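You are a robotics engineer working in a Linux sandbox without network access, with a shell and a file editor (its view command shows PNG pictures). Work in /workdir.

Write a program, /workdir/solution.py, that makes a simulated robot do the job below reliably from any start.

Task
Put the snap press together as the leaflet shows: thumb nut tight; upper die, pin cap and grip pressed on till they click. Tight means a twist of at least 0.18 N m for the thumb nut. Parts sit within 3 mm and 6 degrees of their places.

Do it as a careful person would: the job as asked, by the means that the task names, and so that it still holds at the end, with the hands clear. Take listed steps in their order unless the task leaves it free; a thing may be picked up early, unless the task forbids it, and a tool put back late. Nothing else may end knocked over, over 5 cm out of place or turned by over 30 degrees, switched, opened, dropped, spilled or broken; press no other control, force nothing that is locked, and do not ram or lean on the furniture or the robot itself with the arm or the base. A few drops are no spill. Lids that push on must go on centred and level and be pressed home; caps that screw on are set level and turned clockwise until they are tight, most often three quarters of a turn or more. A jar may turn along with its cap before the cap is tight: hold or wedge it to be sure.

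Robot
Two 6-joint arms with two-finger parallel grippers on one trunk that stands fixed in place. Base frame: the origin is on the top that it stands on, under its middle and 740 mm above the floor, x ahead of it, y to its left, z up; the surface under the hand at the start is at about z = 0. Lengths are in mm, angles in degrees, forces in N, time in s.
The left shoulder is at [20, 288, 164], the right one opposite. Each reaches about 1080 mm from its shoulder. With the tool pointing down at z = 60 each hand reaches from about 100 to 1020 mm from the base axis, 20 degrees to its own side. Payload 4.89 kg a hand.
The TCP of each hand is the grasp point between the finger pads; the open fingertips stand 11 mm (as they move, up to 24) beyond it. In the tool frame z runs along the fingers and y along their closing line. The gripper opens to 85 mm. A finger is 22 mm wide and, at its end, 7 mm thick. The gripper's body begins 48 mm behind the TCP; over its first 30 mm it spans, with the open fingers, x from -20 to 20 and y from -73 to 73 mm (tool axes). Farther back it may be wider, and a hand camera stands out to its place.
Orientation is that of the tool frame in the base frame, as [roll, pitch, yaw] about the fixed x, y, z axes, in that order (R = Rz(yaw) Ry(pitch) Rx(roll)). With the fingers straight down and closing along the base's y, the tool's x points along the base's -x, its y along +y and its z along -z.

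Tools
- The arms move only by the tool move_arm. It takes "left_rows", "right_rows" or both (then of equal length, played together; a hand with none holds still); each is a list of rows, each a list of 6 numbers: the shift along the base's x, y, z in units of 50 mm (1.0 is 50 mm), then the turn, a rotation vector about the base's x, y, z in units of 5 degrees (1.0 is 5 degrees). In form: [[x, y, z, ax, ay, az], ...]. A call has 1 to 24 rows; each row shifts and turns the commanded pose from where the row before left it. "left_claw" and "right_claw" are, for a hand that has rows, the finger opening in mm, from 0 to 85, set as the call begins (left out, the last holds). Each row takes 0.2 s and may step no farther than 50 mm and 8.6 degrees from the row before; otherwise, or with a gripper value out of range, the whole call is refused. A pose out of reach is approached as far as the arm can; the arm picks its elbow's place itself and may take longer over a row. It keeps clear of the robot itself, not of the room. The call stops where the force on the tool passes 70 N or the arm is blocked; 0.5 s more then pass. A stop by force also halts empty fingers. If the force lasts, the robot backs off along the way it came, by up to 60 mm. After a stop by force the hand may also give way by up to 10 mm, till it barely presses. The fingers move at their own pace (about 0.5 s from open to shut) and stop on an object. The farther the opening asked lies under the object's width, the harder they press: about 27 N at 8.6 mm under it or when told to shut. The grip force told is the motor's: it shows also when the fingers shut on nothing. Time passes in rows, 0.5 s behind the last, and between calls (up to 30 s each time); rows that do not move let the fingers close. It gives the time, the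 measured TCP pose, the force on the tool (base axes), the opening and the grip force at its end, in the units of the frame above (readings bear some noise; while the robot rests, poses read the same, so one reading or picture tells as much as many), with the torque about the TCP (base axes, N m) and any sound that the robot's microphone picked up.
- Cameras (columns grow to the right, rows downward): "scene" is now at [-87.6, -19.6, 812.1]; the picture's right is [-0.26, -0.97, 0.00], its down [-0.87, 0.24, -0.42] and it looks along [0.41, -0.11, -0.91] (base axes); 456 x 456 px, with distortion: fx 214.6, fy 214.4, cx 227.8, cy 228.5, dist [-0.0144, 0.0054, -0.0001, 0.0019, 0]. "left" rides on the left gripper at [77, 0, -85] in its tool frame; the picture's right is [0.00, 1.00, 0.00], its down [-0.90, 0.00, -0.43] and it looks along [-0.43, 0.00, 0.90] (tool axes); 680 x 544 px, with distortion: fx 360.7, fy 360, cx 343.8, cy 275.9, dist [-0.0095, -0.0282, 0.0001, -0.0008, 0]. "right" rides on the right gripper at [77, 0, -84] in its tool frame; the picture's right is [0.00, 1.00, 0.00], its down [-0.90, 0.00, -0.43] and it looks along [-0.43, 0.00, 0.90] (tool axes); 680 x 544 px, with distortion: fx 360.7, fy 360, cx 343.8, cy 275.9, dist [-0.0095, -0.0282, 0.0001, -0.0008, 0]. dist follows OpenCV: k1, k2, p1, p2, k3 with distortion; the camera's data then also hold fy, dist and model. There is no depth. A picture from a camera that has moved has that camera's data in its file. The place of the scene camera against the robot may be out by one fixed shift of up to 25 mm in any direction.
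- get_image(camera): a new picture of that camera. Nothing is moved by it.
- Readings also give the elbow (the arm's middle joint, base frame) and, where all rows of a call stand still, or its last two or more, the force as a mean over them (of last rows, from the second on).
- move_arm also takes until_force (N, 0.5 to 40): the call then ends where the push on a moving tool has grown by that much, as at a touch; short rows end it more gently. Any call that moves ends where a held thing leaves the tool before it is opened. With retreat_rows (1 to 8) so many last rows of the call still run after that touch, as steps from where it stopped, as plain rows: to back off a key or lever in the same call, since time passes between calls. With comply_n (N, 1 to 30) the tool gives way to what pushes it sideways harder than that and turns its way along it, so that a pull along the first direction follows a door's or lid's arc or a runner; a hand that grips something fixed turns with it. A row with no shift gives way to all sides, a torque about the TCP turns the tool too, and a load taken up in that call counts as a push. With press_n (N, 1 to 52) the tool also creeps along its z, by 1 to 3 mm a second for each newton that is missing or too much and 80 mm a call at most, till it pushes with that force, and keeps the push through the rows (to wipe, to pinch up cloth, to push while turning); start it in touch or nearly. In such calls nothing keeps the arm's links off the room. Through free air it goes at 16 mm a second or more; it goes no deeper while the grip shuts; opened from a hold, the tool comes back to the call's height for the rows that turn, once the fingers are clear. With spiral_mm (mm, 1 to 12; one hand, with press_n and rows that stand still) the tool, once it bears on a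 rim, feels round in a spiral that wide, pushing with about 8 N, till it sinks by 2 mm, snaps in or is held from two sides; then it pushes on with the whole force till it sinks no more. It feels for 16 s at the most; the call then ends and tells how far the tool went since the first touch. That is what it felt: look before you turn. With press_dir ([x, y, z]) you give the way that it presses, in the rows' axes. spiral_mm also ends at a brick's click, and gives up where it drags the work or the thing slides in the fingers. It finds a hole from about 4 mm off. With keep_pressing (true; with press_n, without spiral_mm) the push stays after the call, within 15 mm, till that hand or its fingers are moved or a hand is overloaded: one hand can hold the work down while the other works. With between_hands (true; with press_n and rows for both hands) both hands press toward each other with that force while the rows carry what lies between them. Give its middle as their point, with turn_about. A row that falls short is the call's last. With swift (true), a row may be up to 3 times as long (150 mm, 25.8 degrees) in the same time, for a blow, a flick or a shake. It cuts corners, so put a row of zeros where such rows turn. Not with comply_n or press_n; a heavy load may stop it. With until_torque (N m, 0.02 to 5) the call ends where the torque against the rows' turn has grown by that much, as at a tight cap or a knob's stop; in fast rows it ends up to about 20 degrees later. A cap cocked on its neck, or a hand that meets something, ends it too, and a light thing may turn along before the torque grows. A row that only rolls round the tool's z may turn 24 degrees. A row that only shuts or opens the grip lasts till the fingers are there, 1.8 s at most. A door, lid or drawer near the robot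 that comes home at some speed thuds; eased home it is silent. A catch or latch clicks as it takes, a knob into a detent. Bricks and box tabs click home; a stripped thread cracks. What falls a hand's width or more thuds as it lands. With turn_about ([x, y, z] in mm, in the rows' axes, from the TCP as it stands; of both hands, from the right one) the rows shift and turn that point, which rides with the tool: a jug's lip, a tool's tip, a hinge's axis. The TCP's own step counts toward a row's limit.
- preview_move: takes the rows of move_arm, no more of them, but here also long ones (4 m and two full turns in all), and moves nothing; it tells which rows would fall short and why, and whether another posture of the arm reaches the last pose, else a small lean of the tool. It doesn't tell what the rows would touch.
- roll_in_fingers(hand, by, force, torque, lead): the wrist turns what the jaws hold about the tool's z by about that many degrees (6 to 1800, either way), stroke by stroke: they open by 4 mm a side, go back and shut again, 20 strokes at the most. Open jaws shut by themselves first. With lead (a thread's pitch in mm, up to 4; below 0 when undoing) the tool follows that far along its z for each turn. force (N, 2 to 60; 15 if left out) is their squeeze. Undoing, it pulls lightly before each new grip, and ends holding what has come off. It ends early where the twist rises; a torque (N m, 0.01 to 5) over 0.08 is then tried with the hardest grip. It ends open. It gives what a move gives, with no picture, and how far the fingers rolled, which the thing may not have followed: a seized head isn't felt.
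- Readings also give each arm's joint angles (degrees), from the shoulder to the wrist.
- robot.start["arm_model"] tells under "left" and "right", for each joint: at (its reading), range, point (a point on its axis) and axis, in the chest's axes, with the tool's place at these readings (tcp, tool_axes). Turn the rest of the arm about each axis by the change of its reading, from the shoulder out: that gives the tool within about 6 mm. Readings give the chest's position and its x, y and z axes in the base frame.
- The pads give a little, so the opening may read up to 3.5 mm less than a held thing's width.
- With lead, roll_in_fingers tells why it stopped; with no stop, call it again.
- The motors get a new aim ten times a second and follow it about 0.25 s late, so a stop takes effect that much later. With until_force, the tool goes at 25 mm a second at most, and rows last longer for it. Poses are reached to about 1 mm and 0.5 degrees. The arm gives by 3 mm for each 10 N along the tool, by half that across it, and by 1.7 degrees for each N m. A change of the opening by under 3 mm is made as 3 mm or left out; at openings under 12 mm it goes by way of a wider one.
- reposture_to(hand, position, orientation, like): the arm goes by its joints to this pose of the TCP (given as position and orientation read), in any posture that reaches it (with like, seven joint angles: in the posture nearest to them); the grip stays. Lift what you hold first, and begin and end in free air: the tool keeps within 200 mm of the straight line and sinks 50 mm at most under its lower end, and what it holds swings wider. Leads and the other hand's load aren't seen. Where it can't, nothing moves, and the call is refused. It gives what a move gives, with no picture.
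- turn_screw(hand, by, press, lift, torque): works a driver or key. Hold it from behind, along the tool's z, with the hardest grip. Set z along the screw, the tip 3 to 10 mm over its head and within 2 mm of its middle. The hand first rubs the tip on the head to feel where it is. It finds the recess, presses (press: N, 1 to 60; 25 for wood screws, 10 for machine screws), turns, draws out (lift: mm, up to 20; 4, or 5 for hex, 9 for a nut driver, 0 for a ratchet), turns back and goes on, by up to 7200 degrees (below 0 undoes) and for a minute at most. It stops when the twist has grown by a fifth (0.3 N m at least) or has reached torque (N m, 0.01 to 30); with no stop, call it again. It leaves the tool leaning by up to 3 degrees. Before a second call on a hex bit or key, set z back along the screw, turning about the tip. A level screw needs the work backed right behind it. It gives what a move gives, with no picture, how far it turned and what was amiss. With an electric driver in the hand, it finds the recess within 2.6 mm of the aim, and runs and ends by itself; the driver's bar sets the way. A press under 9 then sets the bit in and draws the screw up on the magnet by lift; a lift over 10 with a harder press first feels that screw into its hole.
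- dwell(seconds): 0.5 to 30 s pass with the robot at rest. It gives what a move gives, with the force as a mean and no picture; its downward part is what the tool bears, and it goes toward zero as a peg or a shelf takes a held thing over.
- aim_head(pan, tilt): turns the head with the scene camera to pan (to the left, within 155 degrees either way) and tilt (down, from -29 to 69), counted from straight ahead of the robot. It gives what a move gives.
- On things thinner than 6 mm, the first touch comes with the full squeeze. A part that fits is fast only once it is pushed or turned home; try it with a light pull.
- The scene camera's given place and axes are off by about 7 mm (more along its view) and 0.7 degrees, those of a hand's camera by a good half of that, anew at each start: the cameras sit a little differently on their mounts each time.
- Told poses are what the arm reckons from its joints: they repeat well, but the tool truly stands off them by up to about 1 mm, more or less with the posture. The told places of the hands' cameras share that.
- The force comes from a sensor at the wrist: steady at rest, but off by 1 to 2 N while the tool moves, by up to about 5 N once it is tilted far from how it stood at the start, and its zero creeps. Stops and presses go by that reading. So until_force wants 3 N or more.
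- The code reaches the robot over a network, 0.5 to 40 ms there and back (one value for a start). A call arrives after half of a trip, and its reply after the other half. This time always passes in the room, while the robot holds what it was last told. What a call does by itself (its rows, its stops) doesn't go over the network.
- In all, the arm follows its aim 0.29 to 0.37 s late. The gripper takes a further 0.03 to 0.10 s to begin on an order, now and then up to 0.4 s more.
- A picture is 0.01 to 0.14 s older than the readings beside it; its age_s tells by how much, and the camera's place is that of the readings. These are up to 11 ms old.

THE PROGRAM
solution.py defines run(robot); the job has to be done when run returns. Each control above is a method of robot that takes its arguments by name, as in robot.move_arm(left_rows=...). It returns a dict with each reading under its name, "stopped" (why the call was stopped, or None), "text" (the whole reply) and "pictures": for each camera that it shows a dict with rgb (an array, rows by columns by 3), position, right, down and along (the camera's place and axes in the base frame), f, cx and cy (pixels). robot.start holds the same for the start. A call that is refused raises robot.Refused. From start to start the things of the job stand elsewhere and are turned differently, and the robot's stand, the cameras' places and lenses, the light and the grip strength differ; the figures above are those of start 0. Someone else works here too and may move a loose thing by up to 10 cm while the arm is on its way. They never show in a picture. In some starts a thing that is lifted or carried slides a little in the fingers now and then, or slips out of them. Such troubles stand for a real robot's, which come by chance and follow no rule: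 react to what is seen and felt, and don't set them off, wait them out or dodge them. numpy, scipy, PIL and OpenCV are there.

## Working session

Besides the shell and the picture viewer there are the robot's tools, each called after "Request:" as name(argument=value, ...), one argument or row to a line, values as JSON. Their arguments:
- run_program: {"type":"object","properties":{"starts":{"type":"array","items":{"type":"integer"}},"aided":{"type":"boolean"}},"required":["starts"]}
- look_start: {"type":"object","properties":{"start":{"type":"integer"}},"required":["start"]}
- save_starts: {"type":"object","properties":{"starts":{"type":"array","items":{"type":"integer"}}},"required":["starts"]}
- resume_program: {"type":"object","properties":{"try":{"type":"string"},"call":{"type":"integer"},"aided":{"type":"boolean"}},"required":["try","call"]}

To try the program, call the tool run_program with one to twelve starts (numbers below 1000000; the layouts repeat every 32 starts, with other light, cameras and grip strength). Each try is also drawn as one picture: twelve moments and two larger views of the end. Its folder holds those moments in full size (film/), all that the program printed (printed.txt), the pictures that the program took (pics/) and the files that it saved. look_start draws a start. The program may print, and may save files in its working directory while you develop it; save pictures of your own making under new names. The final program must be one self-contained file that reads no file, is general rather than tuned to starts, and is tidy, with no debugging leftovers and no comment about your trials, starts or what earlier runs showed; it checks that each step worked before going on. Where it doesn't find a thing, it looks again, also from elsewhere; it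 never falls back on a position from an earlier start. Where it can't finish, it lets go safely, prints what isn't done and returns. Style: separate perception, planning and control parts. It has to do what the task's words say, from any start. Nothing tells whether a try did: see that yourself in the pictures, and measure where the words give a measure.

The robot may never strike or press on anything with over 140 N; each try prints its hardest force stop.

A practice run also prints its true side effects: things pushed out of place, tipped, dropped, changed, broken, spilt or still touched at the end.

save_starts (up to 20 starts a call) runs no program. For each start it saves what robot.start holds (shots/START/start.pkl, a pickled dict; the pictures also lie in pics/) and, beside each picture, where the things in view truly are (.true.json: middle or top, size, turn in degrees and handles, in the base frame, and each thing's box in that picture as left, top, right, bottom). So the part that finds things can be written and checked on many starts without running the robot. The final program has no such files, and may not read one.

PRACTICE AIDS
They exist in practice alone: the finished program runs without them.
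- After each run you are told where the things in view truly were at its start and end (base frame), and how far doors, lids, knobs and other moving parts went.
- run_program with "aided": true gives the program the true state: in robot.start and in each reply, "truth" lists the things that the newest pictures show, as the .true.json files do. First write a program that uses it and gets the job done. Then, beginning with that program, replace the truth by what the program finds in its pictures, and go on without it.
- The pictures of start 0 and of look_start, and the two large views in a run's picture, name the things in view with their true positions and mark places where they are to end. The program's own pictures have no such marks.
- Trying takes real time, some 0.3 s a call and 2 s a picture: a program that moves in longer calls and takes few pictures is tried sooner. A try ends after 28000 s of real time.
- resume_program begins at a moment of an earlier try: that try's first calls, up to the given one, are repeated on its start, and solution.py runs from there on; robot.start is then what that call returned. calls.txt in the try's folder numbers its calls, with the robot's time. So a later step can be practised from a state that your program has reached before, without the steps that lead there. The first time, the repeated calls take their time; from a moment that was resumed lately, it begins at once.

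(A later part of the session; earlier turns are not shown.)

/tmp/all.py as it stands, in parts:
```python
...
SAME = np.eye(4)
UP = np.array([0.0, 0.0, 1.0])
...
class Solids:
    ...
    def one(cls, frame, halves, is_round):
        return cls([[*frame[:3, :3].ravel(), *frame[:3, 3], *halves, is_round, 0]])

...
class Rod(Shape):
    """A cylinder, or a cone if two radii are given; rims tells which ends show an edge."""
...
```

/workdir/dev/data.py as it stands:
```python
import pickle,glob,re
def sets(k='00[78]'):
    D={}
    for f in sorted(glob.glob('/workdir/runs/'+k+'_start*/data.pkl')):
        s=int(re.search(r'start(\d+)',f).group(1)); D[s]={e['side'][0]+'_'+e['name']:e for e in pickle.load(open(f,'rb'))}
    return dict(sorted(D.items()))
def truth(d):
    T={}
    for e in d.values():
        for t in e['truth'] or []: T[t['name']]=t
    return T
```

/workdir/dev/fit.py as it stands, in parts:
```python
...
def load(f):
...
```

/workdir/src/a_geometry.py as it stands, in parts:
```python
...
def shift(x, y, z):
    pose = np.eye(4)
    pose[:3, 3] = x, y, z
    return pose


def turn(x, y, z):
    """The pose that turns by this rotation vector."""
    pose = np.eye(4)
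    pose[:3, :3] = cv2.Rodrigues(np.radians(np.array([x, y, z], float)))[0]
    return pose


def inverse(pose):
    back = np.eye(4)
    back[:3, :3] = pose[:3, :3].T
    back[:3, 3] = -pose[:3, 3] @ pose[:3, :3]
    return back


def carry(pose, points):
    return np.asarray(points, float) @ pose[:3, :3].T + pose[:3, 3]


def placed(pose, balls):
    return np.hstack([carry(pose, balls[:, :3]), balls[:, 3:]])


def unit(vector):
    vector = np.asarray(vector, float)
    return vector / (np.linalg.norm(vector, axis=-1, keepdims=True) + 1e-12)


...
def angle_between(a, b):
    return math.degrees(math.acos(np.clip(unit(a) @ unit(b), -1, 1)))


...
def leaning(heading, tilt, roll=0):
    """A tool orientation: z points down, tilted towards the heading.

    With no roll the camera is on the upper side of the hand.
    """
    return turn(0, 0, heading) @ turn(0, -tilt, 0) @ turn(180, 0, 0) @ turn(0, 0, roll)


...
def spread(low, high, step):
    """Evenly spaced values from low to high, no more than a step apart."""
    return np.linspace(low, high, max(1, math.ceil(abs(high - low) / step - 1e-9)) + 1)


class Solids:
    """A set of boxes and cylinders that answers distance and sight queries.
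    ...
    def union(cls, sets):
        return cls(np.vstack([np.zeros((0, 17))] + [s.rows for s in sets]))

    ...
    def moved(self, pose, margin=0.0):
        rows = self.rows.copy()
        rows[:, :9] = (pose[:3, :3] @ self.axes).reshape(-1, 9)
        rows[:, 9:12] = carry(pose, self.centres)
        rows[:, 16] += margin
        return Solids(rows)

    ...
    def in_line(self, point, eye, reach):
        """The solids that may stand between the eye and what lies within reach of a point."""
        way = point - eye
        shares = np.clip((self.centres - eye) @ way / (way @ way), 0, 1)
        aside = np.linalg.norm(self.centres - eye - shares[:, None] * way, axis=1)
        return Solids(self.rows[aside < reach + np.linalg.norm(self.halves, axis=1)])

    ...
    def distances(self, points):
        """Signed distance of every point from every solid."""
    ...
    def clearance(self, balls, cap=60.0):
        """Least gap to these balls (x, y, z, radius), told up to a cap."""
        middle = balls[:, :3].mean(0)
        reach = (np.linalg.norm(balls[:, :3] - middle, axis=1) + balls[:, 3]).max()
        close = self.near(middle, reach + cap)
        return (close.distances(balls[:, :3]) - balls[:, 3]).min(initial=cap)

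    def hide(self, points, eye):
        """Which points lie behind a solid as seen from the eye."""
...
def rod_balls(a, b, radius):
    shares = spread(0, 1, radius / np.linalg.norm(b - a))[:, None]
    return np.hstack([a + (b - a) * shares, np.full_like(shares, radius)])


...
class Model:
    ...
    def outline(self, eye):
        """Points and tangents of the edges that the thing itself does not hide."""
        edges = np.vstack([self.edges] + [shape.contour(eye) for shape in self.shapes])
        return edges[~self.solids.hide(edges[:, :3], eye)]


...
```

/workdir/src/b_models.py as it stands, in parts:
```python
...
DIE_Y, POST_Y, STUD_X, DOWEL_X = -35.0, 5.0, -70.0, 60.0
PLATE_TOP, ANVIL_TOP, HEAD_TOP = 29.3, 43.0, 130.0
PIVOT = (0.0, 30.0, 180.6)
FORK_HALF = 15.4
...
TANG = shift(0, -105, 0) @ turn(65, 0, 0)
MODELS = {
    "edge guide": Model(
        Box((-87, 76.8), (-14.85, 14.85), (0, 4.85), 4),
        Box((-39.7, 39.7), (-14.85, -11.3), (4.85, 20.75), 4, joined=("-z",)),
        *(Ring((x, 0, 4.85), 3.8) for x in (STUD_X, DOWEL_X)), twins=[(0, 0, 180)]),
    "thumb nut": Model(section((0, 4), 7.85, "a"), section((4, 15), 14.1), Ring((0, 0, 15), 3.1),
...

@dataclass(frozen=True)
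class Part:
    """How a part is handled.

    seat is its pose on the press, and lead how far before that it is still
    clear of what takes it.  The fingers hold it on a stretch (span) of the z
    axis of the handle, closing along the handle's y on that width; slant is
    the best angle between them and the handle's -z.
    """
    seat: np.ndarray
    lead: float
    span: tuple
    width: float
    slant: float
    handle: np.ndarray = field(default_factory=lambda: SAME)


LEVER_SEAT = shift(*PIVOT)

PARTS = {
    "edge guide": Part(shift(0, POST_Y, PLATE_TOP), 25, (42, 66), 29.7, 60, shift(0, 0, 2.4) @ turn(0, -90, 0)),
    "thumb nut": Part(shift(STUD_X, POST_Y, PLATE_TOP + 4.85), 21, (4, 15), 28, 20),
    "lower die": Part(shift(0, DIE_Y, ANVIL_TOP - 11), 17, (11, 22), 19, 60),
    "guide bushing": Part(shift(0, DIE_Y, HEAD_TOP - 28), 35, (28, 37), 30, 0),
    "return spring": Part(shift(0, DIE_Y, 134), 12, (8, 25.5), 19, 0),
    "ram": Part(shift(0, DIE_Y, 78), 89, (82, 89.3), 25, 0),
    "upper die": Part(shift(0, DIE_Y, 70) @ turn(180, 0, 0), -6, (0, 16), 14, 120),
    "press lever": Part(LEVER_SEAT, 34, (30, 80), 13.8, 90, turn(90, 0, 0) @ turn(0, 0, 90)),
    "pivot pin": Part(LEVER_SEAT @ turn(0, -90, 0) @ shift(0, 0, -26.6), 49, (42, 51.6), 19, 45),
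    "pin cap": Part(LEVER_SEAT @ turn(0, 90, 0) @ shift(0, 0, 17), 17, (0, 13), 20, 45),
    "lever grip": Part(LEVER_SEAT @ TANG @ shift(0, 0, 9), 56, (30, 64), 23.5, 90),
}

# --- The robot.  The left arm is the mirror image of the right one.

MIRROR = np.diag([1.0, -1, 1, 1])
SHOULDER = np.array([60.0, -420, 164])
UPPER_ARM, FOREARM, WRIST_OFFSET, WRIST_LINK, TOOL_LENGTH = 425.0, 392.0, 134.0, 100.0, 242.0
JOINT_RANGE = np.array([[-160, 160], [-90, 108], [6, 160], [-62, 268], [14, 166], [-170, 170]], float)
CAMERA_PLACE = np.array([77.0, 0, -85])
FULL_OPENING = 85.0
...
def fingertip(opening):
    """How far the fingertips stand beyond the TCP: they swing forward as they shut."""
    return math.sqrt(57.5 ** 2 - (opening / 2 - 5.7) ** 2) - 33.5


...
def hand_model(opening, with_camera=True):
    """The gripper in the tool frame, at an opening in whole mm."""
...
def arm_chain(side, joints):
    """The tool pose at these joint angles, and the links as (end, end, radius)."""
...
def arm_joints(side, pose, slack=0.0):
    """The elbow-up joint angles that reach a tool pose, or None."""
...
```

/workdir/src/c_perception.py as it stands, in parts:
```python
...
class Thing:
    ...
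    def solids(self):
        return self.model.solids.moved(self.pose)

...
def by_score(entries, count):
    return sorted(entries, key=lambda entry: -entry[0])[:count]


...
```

View /tmp/leaf.png

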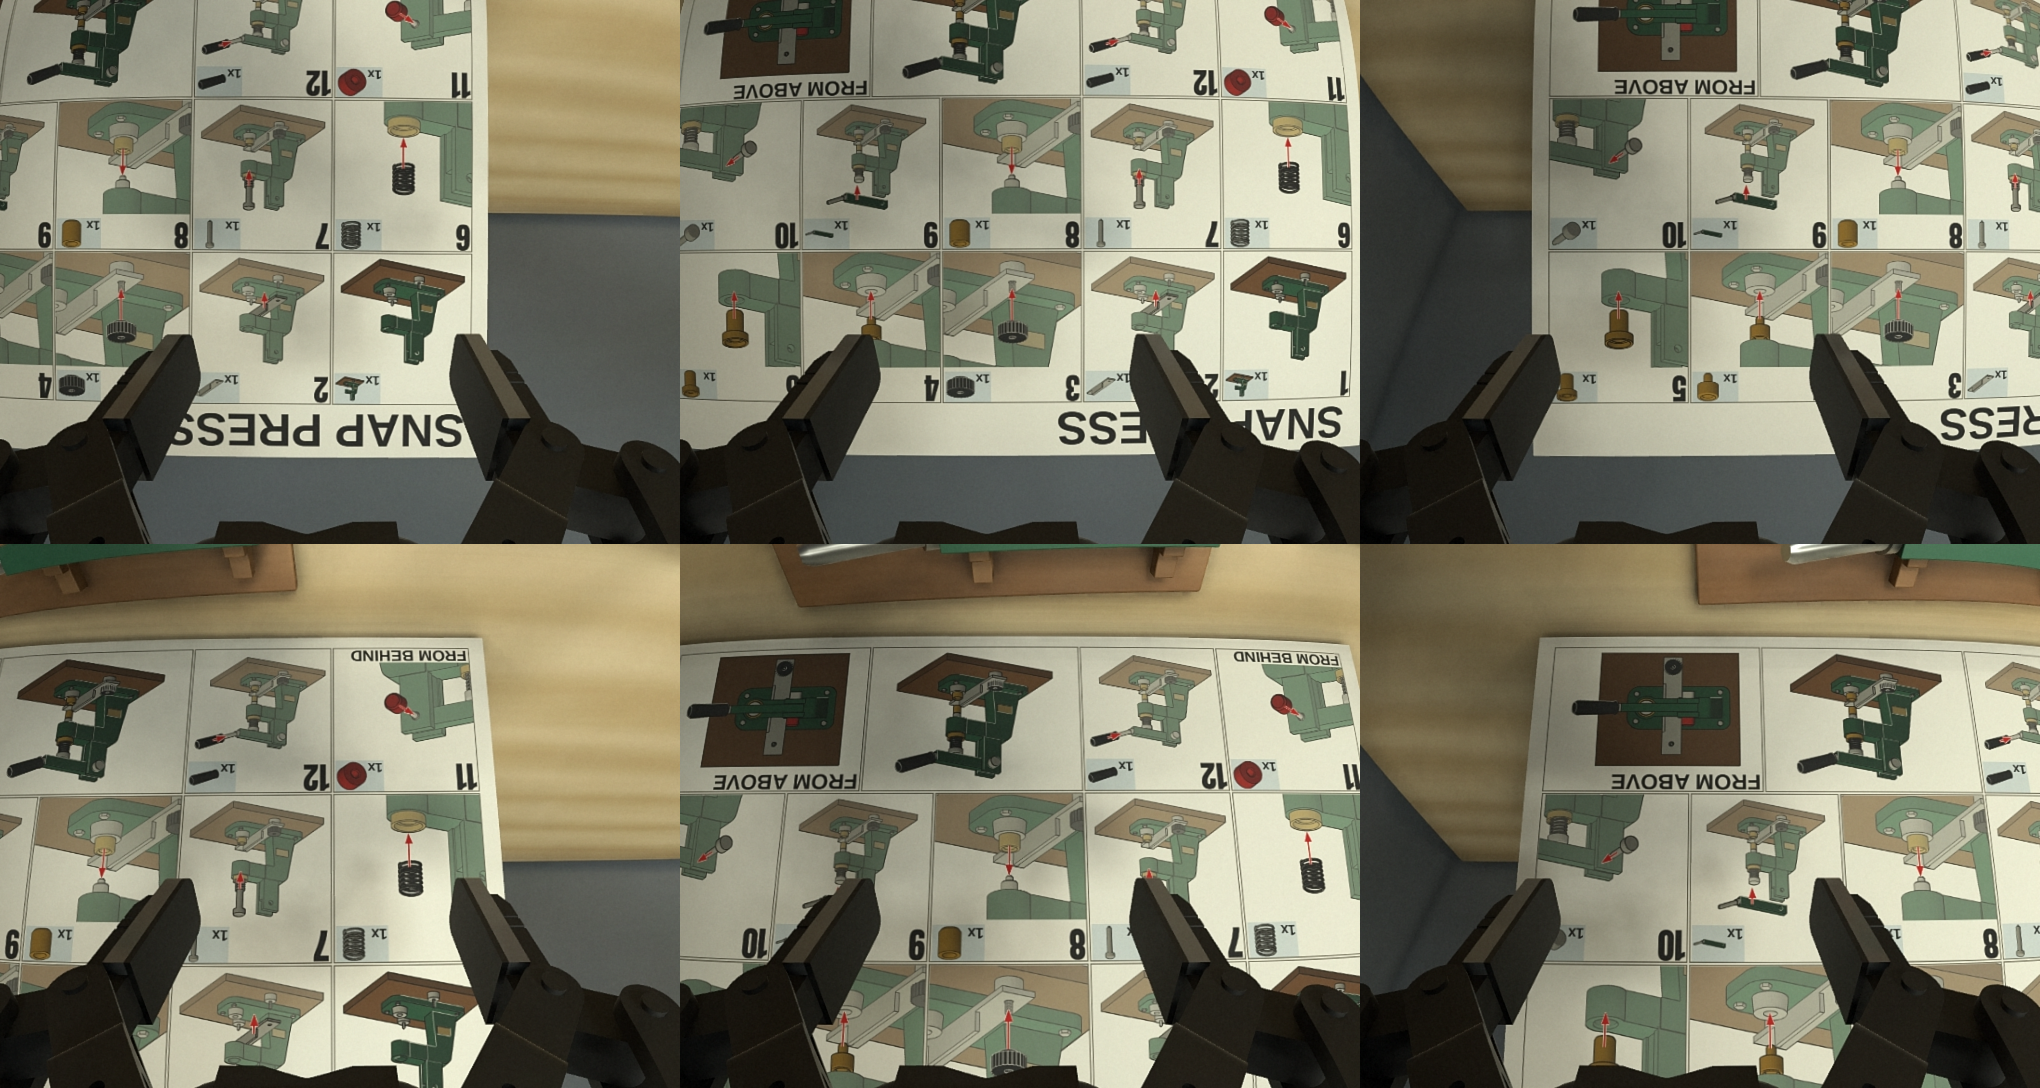

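```bash
cd /workdir; cp -r src /tmp/src_old; python3 - <<'EOF'
import re
s=open('src/b_models.py').read()
a=s.index('@dataclass(frozen=True)\nclass Part:'); b=s.index('# --- The robot.')
s=s[:a]+'''@dataclass(frozen=True)
class Part:
    """How a part is handled.

    seat is its pose on its host, and lead how far before that it is still
    clear of what takes it.  The fingers hold it on a stretch (span) of the z
    axis of the handle, closing along the handle's y on that width; slant is
    the best angle between them and the handle's -z.
    """
    host: str
    seat: np.ndarray
    lead: float
    span: tuple
    width: float
    slant: float
    handle: np.ndarray = field(default_factory=lambda: SAME)


PARTS = {
    "edge guide": Part("press", shift(0, POST_Y, PLATE_TOP), 24, (42, 68), 29.7, 70,
                       shift(0, 0, 2.4) @ turn(0, -90, 0)),
    "thumb nut": Part("press", shift(STUD_X, POST_Y, PLATE_TOP + 4.85), 19, (4, 15), 28, 20),
    "lower die": Part("press", shift(0, DIE_Y, ANVIL_TOP - 11), 16, (11, 22), 19, 50),
    "guide bushing": Part("press", shift(0, DIE_Y, HEAD_TOP - 28), 33, (28, 37), 30, 0),
    "return spring": Part("guide bushing", shift(0, 0, 33), 9, (10, 25.5), 18, 0),
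    "ram": Part("guide bushing", shift(0, 0, -23.5), 87, (82, 89.3), 25, 0),
    "upper die": Part("ram", shift(0, 0, 6) @ turn(180, 0, 0), 11, (2, 16), 14, 110),
    "press lever": Part("press", shift(*PIVOT), 31, (40, 75), 13.8, 90, turn(90, 0, 0) @ turn(0, 0, 90)),
    "pivot pin": Part("press", shift(*PIVOT) @ turn(0, -90, 0) @ shift(0, 0, -42 + FORK_HALF), 47, (42, 51.6), 19, 40),
    "pin cap": Part("pivot pin", shift(0, 0, 9.5) @ turn(180, 0, 0), 15, (2, 12.5), 20, 40),
    "lever grip": Part("press lever", TANG @ shift(0, 0, 9), 54, (25, 64), 23, 60),
}

# Where the boards keep the parts that they have a place for.
HOMES = {
    "lower die": ("small board", shift(60, -45, 19)),
    "ram": ("small board", shift(60, 45, 8)),
    "upper die": ("small board", shift(-60, -45, 24) @ turn(180, 0, 0)),
    "pivot pin": ("lever board", shift(-80, 70, 8.5)),
    "press lever": ("lever board", shift(75, 85, 28)),
}

'''+s[b:]
open('src/b_models.py','w').write(s)
EOF
cat > src/d_planning.py <<'EOF'

# =============================================================================
# Planning
# =============================================================================

TRAVEL_GAP = 14.0
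FREE_GAP = 22.0
LEAST_GAP, AMPLE_GAP = 0.8, 4.0
JOINT_LEVERS = np.array([800, 900, 700, 400, 320, 130]) * math.pi / 180
EASY_JOINTS = np.array([20, 0, 100, 100, 90, 0])
LIMP = 12.0
OUT_OF_REACH = -1000.0


def arm_solids(side, pose, opening):
    """An arm with its hand as an obstacle for the other one."""
    links = arm_chain(side, arm_joints(side, pose, LIMP))[1]
    rods = [Rod(a - unit(b - a) * radius * 0.8, b + unit(b - a) * radius * 0.8, radius).solid for a, b, radius in links]
    return Solids.union(rods).moved(SAME, -12) + hand_model(round(opening)).solids.moved(pose, -3)


@functools.lru_cache(maxsize=None)
def hand_balls(opening):
    """The skin of the hand, with a margin that grows with the distance from the fingertips."""
    balls = hand_model(opening).balls.copy()
    balls[:, 3] += np.clip(-balls[:, 2] / 25, 0, 3)
    return balls


class Space:
    """The room that one arm has among a set of obstacles."""

    def __init__(self, side, obstacles, opening, load=None):
        """load holds the balls, in the tool frame, of a part that is carried."""
        self.side, self.obstacles = side, obstacles
        self.balls = hand_balls(round(opening)) if load is None else np.vstack([hand_balls(round(opening)), load])

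    def hand_gap(self, pose, cap=30.0):
        return self.obstacles.clearance(placed(pose, self.balls), cap)

    def arm_gap(self, joints, cap=30.0):
        pose, links = arm_chain(self.side, joints)
        chains = [rod_balls(*link) for link in links]
        gap = self.obstacles.clearance(np.vstack(chains[1:] + [chains[0][3:]]), cap)
        hand = placed(pose, np.array([(0, 0, -120, 45), (0, 0, -60, 70), (0, 0, 0, 50), (80, 0, -100, 28)]))
        for moving, fixed in ((np.vstack([hand, *chains[4:]]), chains[0]), (hand, chains[2])):
            apart = np.linalg.norm(moving[:, None, :3] - fixed[None, :, :3], axis=2)
            gap = min(gap, (apart - moving[:, 3:] - fixed[:, 3]).min())
        return gap

    def gap(self, joints, cap=30.0):
        return min(self.hand_gap(arm_chain(self.side, joints)[0], cap), self.arm_gap(joints, cap))

    def admits_arm(self, pose):
        joints = arm_joints(self.side, pose)
        return joints is not None and self.arm_gap(joints, TRAVEL_GAP + 1) > TRAVEL_GAP

    def admits(self, pose):
        """Whether the tool at this pose is in reach and in free air."""
        return self.admits_arm(pose) and self.hand_gap(pose) > TRAVEL_GAP

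    def way_out(self, pose):
        """The pose in free air to which the roomiest straight way leads from this one, or None."""
        gap = self.hand_gap(pose)
        if gap >= FREE_GAP:
            return pose
        back = -pose[:3, 2]
        level = unit(back * (1, 1, 0))
        best, least_cost = None, math.inf
        for way in map(unit, (back, UP, back + UP, level, level + back, (0, -1, 0), (0, 1, 0), (-1, 0, 0), (1, 0, 0))):
            cost = 0.0
            for gone in range(5, 160, 5):
                there = shift(*gone * way) @ pose
                room = self.hand_gap(there)
                cost += 1 / max(room, 0.5) ** 2
                if room < min(gap, 2) - 0.5 or cost >= 0.9 * least_cost:
                    break
                if room >= FREE_GAP:
                    if self.admits_arm(there):
                        best, least_cost = there, cost
                    break
        return best

    def _leg_is_free(self, a, b, gap_a, gap_b):
        """Whether a straight move of the joints keeps its distance, as far as its ends allow."""
        length = np.linalg.norm((b - a) * JOINT_LEVERS) + 1e-6
        gone = 0.0
        while gone < length:
            need = min(TRAVEL_GAP, gap_a - 1 + 0.05 * gone, gap_b - 1 + 0.05 * (length - gone))
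            gap = self.gap(a + (b - a) * gone / length, 70)
            if gap < need:
                return False
            gone += max(5.0, gap - need / 2)
        return True

    def _stand_offs(self, joints):
        """Postures that the arm can reach by lifting or drawing back the tool."""
        pose, gap = arm_chain(self.side, joints)[0], self.gap(joints)
        postures = [joints]
        for up, back in ((50, 0), (0, 50), (60, 50), (0, 110), (130, 0), (120, 80), (220, 0), (220, 60)):
            posture = arm_joints(self.side, shift(0, 0, up) @ pose @ shift(0, 0, -back), 4)
            if posture is not None and self._leg_is_free(joints, posture, gap, TRAVEL_GAP + 1):
                postures.append(posture)
        return postures

    def route(self, start, goal):
        """Postures that lead clear of everything from one tool pose to another, or None."""
        first, last = arm_joints(self.side, start, LIMP), arm_joints(self.side, goal, 4)
        if first is None or last is None or self.gap(last) < AMPLE_GAP:
            return None

        def free(a, b):
            return self._leg_is_free(a, b, self.gap(a), self.gap(b))

        def duration(path):
            return sum(np.abs(b - a).max() for a, b in zip(path, path[1:]))

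        if free(first, last):
            return [first, last]
        pairs = list(itertools.product(self._stand_offs(first), self._stand_offs(last)))
        for path in sorted(([first, a, b, last] for a, b in pairs), key=duration):
            if free(path[1], path[2]):
                return path
        dice = np.random.default_rng(0)
        for _ in range(300):
            a, b = pairs[dice.integers(len(pairs))]
            via = np.clip(a + (b - a) * dice.random() + dice.normal(0, 22, 6), *JOINT_RANGE.T)
            if self.gap(via) > TRAVEL_GAP + 5 and free(a, via) and free(via, b):
                return [first, a, via, b, last]
        return None


def strain(side, pose):
    """How far from an easy posture the arm is at a tool pose; infinite if it is out of reach."""
    joints = arm_joints(side, pose)
    return math.inf if joints is None else float((((joints - EASY_JOINTS) / (150, 150, 150, 130, 80, 250)) ** 2).sum())


def viewpoint(target, distance, heading, tilt, roll=180):
    """The tool pose from which the hand's camera sees a target well clear of the fingers."""
    return (shift(*target) @ leaning(heading, tilt, roll) @ shift(0, 0, -distance)
            @ turn(0, 15, 0) @ shift(*-CAMERA_PLACE))


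def viewpoints(space, start, thing, blockers, eyes, distances, tilts):
    """Yields tool poses for a look at a thing, the best first.

    A good one shows much of it, from another side than the eyes that have seen
    it already, and is near the pose at which the tool starts.
    """
    now = arm_joints(space.side, start, LIMP)
    rated = []
    for distance, tilt, heading, roll in itertools.product(distances, tilts, range(0, 360, 15), (180, 0)):
        pose = viewpoint(thing.centre, distance, heading, tilt, roll)
        joints = arm_joints(space.side, pose)
        if joints is None:
            continue
        eye = carry(pose, CAMERA_PLACE)
        points = carry(thing.pose, thing.model.outline(carry(inverse(thing.pose), eye))[:, :3])
        shown = 1 - blockers.in_line(thing.centre, eye, thing.model.radius).hide(points, eye).mean()
        novelty = min([math.sin(math.radians(angle_between(eye - thing.centre, other - thing.centre)))
                       for other in eyes], default=1)
        worth = shown * min(novelty, 0.9) * distances[0] / distance
        rated.append((worth - 0.0012 * np.abs(joints - now).max() - 0.03 * strain(space.side, pose), pose))
    return (pose for _, pose in by_score(rated, len(rated)) if space.admits(pose))


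@functools.lru_cache(maxsize=None)
def grasps(name):
    """The ways to hold a part, the best first, as (quality, tool pose on the part's handle)."""
    part, model = PARTS[name], MODELS[name]
    tip, hand = fingertip(part.width), hand_model(round(part.width + 4)).solids
    line = np.outer(np.arange(part.span[0] + 0.25, part.span[1], 0.5), UP)
    skin = placed(inverse(part.handle), model.balls)
    heights = spread(part.span[0] - 3, part.span[1] + 6, max(2.5, np.ptp(part.span) / 6))
    found = {}
    for slant, height, depth in itertools.product(range(0, 151, 10), heights, (3, 5.5, 8, 11, 15)):
        grasp = shift(0, 0, height) @ leaning(0, slant) @ shift(0, 0, depth - tip)
        across, _, along = carry(inverse(grasp), line).T
        on_pad = (np.abs(across) < 10) & (along < tip - 1) & (along > tip - 30)
        length = 0.5 * on_pad.sum()
        if length >= 4 and hand.clearance(placed(inverse(grasp), skin), 1) > 0:
            inset = np.minimum(10 - np.abs(across[on_pad]), tip - 1 - along[on_pad]).max()
            quality = (min(length / min(np.ptp(part.span), 18), 1) + 0.6 * min(inset / 7, 1)
                       - abs(slant - part.slant) / 120 - 0.01 * abs(across[on_pad].mean()) - 0.004 * depth)
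            found[slant, *np.round(grasp[:3, 3] / 1.5)] = quality, grasp
    return by_score(found.values(), len(found))


def spins(name):
    """The turns about its handle that make no difference to the fingers."""
    return [turn(0, 0, angle) for angle in range(0, 360, 10 if MODELS[name].is_round else 180)]


def best_stance(space, choices, passes):
    """Of some tool poses, the roomiest and easiest one as (score, index), or None.

    passes gives for a pose the others that the tool has to get through with it.
    """
    best = None
    for effort, index in sorted((strain(space.side, pose), index) for index, pose in enumerate(choices)):
        if effort == math.inf or (best is not None and best[0] >= 1 - 0.15 * effort):
            break
        pose = choices[index]
        if space.obstacles.clearance(placed(pose, space.balls[::7]), 1) < LEAST_GAP:
            continue
        stops = [pose] + [way @ pose for way in passes]
        gap = min(space.hand_gap(stop, AMPLE_GAP) for stop in stops)
        score = math.sqrt(max(gap, 0) / AMPLE_GAP) - 0.15 * effort
        if gap >= LEAST_GAP and (best is None or score > best[0]) and all(map(space.admits_arm, (pose, stops[-1]))):
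            best = score, index
    return best


@dataclass
class Transfer:
    """How a hand takes a part: grasp is the tool pose on it, and seat the part's pose at the end."""
    side: str
    grasp: np.ndarray
    seat: np.ndarray


LIFT = 32.0
PICK_PLAY, RELEASE_PLAY = 14.0, 8.0


def plan_seat(name, side, grasp, seats, obstacles):
    """Of the poses that a part may end in, the best for this grasp as (score, pose), or None."""
    part = PARTS[name]
    way_in = [shift(*seats[0][:3, 2] * part.lead * share) for share in (0.5, 1)]
    stance = best_stance(Space(side, obstacles, part.width + RELEASE_PLAY), [seat @ grasp for seat in seats], way_in)
    return stance and (stance[0], seats[stance[1]])


def plan_transfer(thing, seats, obstacles, sides):
    """The best way to take a part from where it lies to one of its seats, or None.

    sides tells how much each hand is preferred.
    """
    part = PARTS[thing.name]
    best, best_score = None, -math.inf
    for (quality, hold), (side, bonus), roll in itertools.product(grasps(thing.name), sides.items(), (0, 180)):
        if quality + bonus + 1.8 < best_score:
            continue
        choices = [part.handle @ spin @ hold @ turn(0, 0, roll) for spin in spins(thing.name)]
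        space = Space(side, obstacles, part.width + PICK_PLAY)
        for group in [choices] if thing.model.is_round else [[choice] for choice in choices]:
            taking = best_stance(space, [thing.pose @ grasp for grasp in group], [shift(0, 0, LIFT)])
            if taking is None or quality + bonus + taking[0] + 0.95 < best_score:
                continue
            setting = plan_seat(thing.name, side, group[taking[1]], seats, obstacles)
            if setting is not None and quality + bonus + taking[0] + setting[0] > best_score:
                best_score = quality + bonus + taking[0] + setting[0]
                best = Transfer(side, group[taking[1]], setting[1])
    return best
EOF
cat > /tmp/t9.py <<'EOF'
exec(open('/workdir/dev/lib.py').read())
D=sets('009'); C=pickle.load(open('dev/calib2.pkl','rb'))
for s in map(int,sys.argv[1:]):
    d=D[s]; T=truth(d); P=C[s]['poses']; print(s,list(P))
EOF
python3 /tmp/t9.py 35; python3 --version
```

```text
35 ['press', 'lever board', 'small parts board']
Python 3.13.15
```

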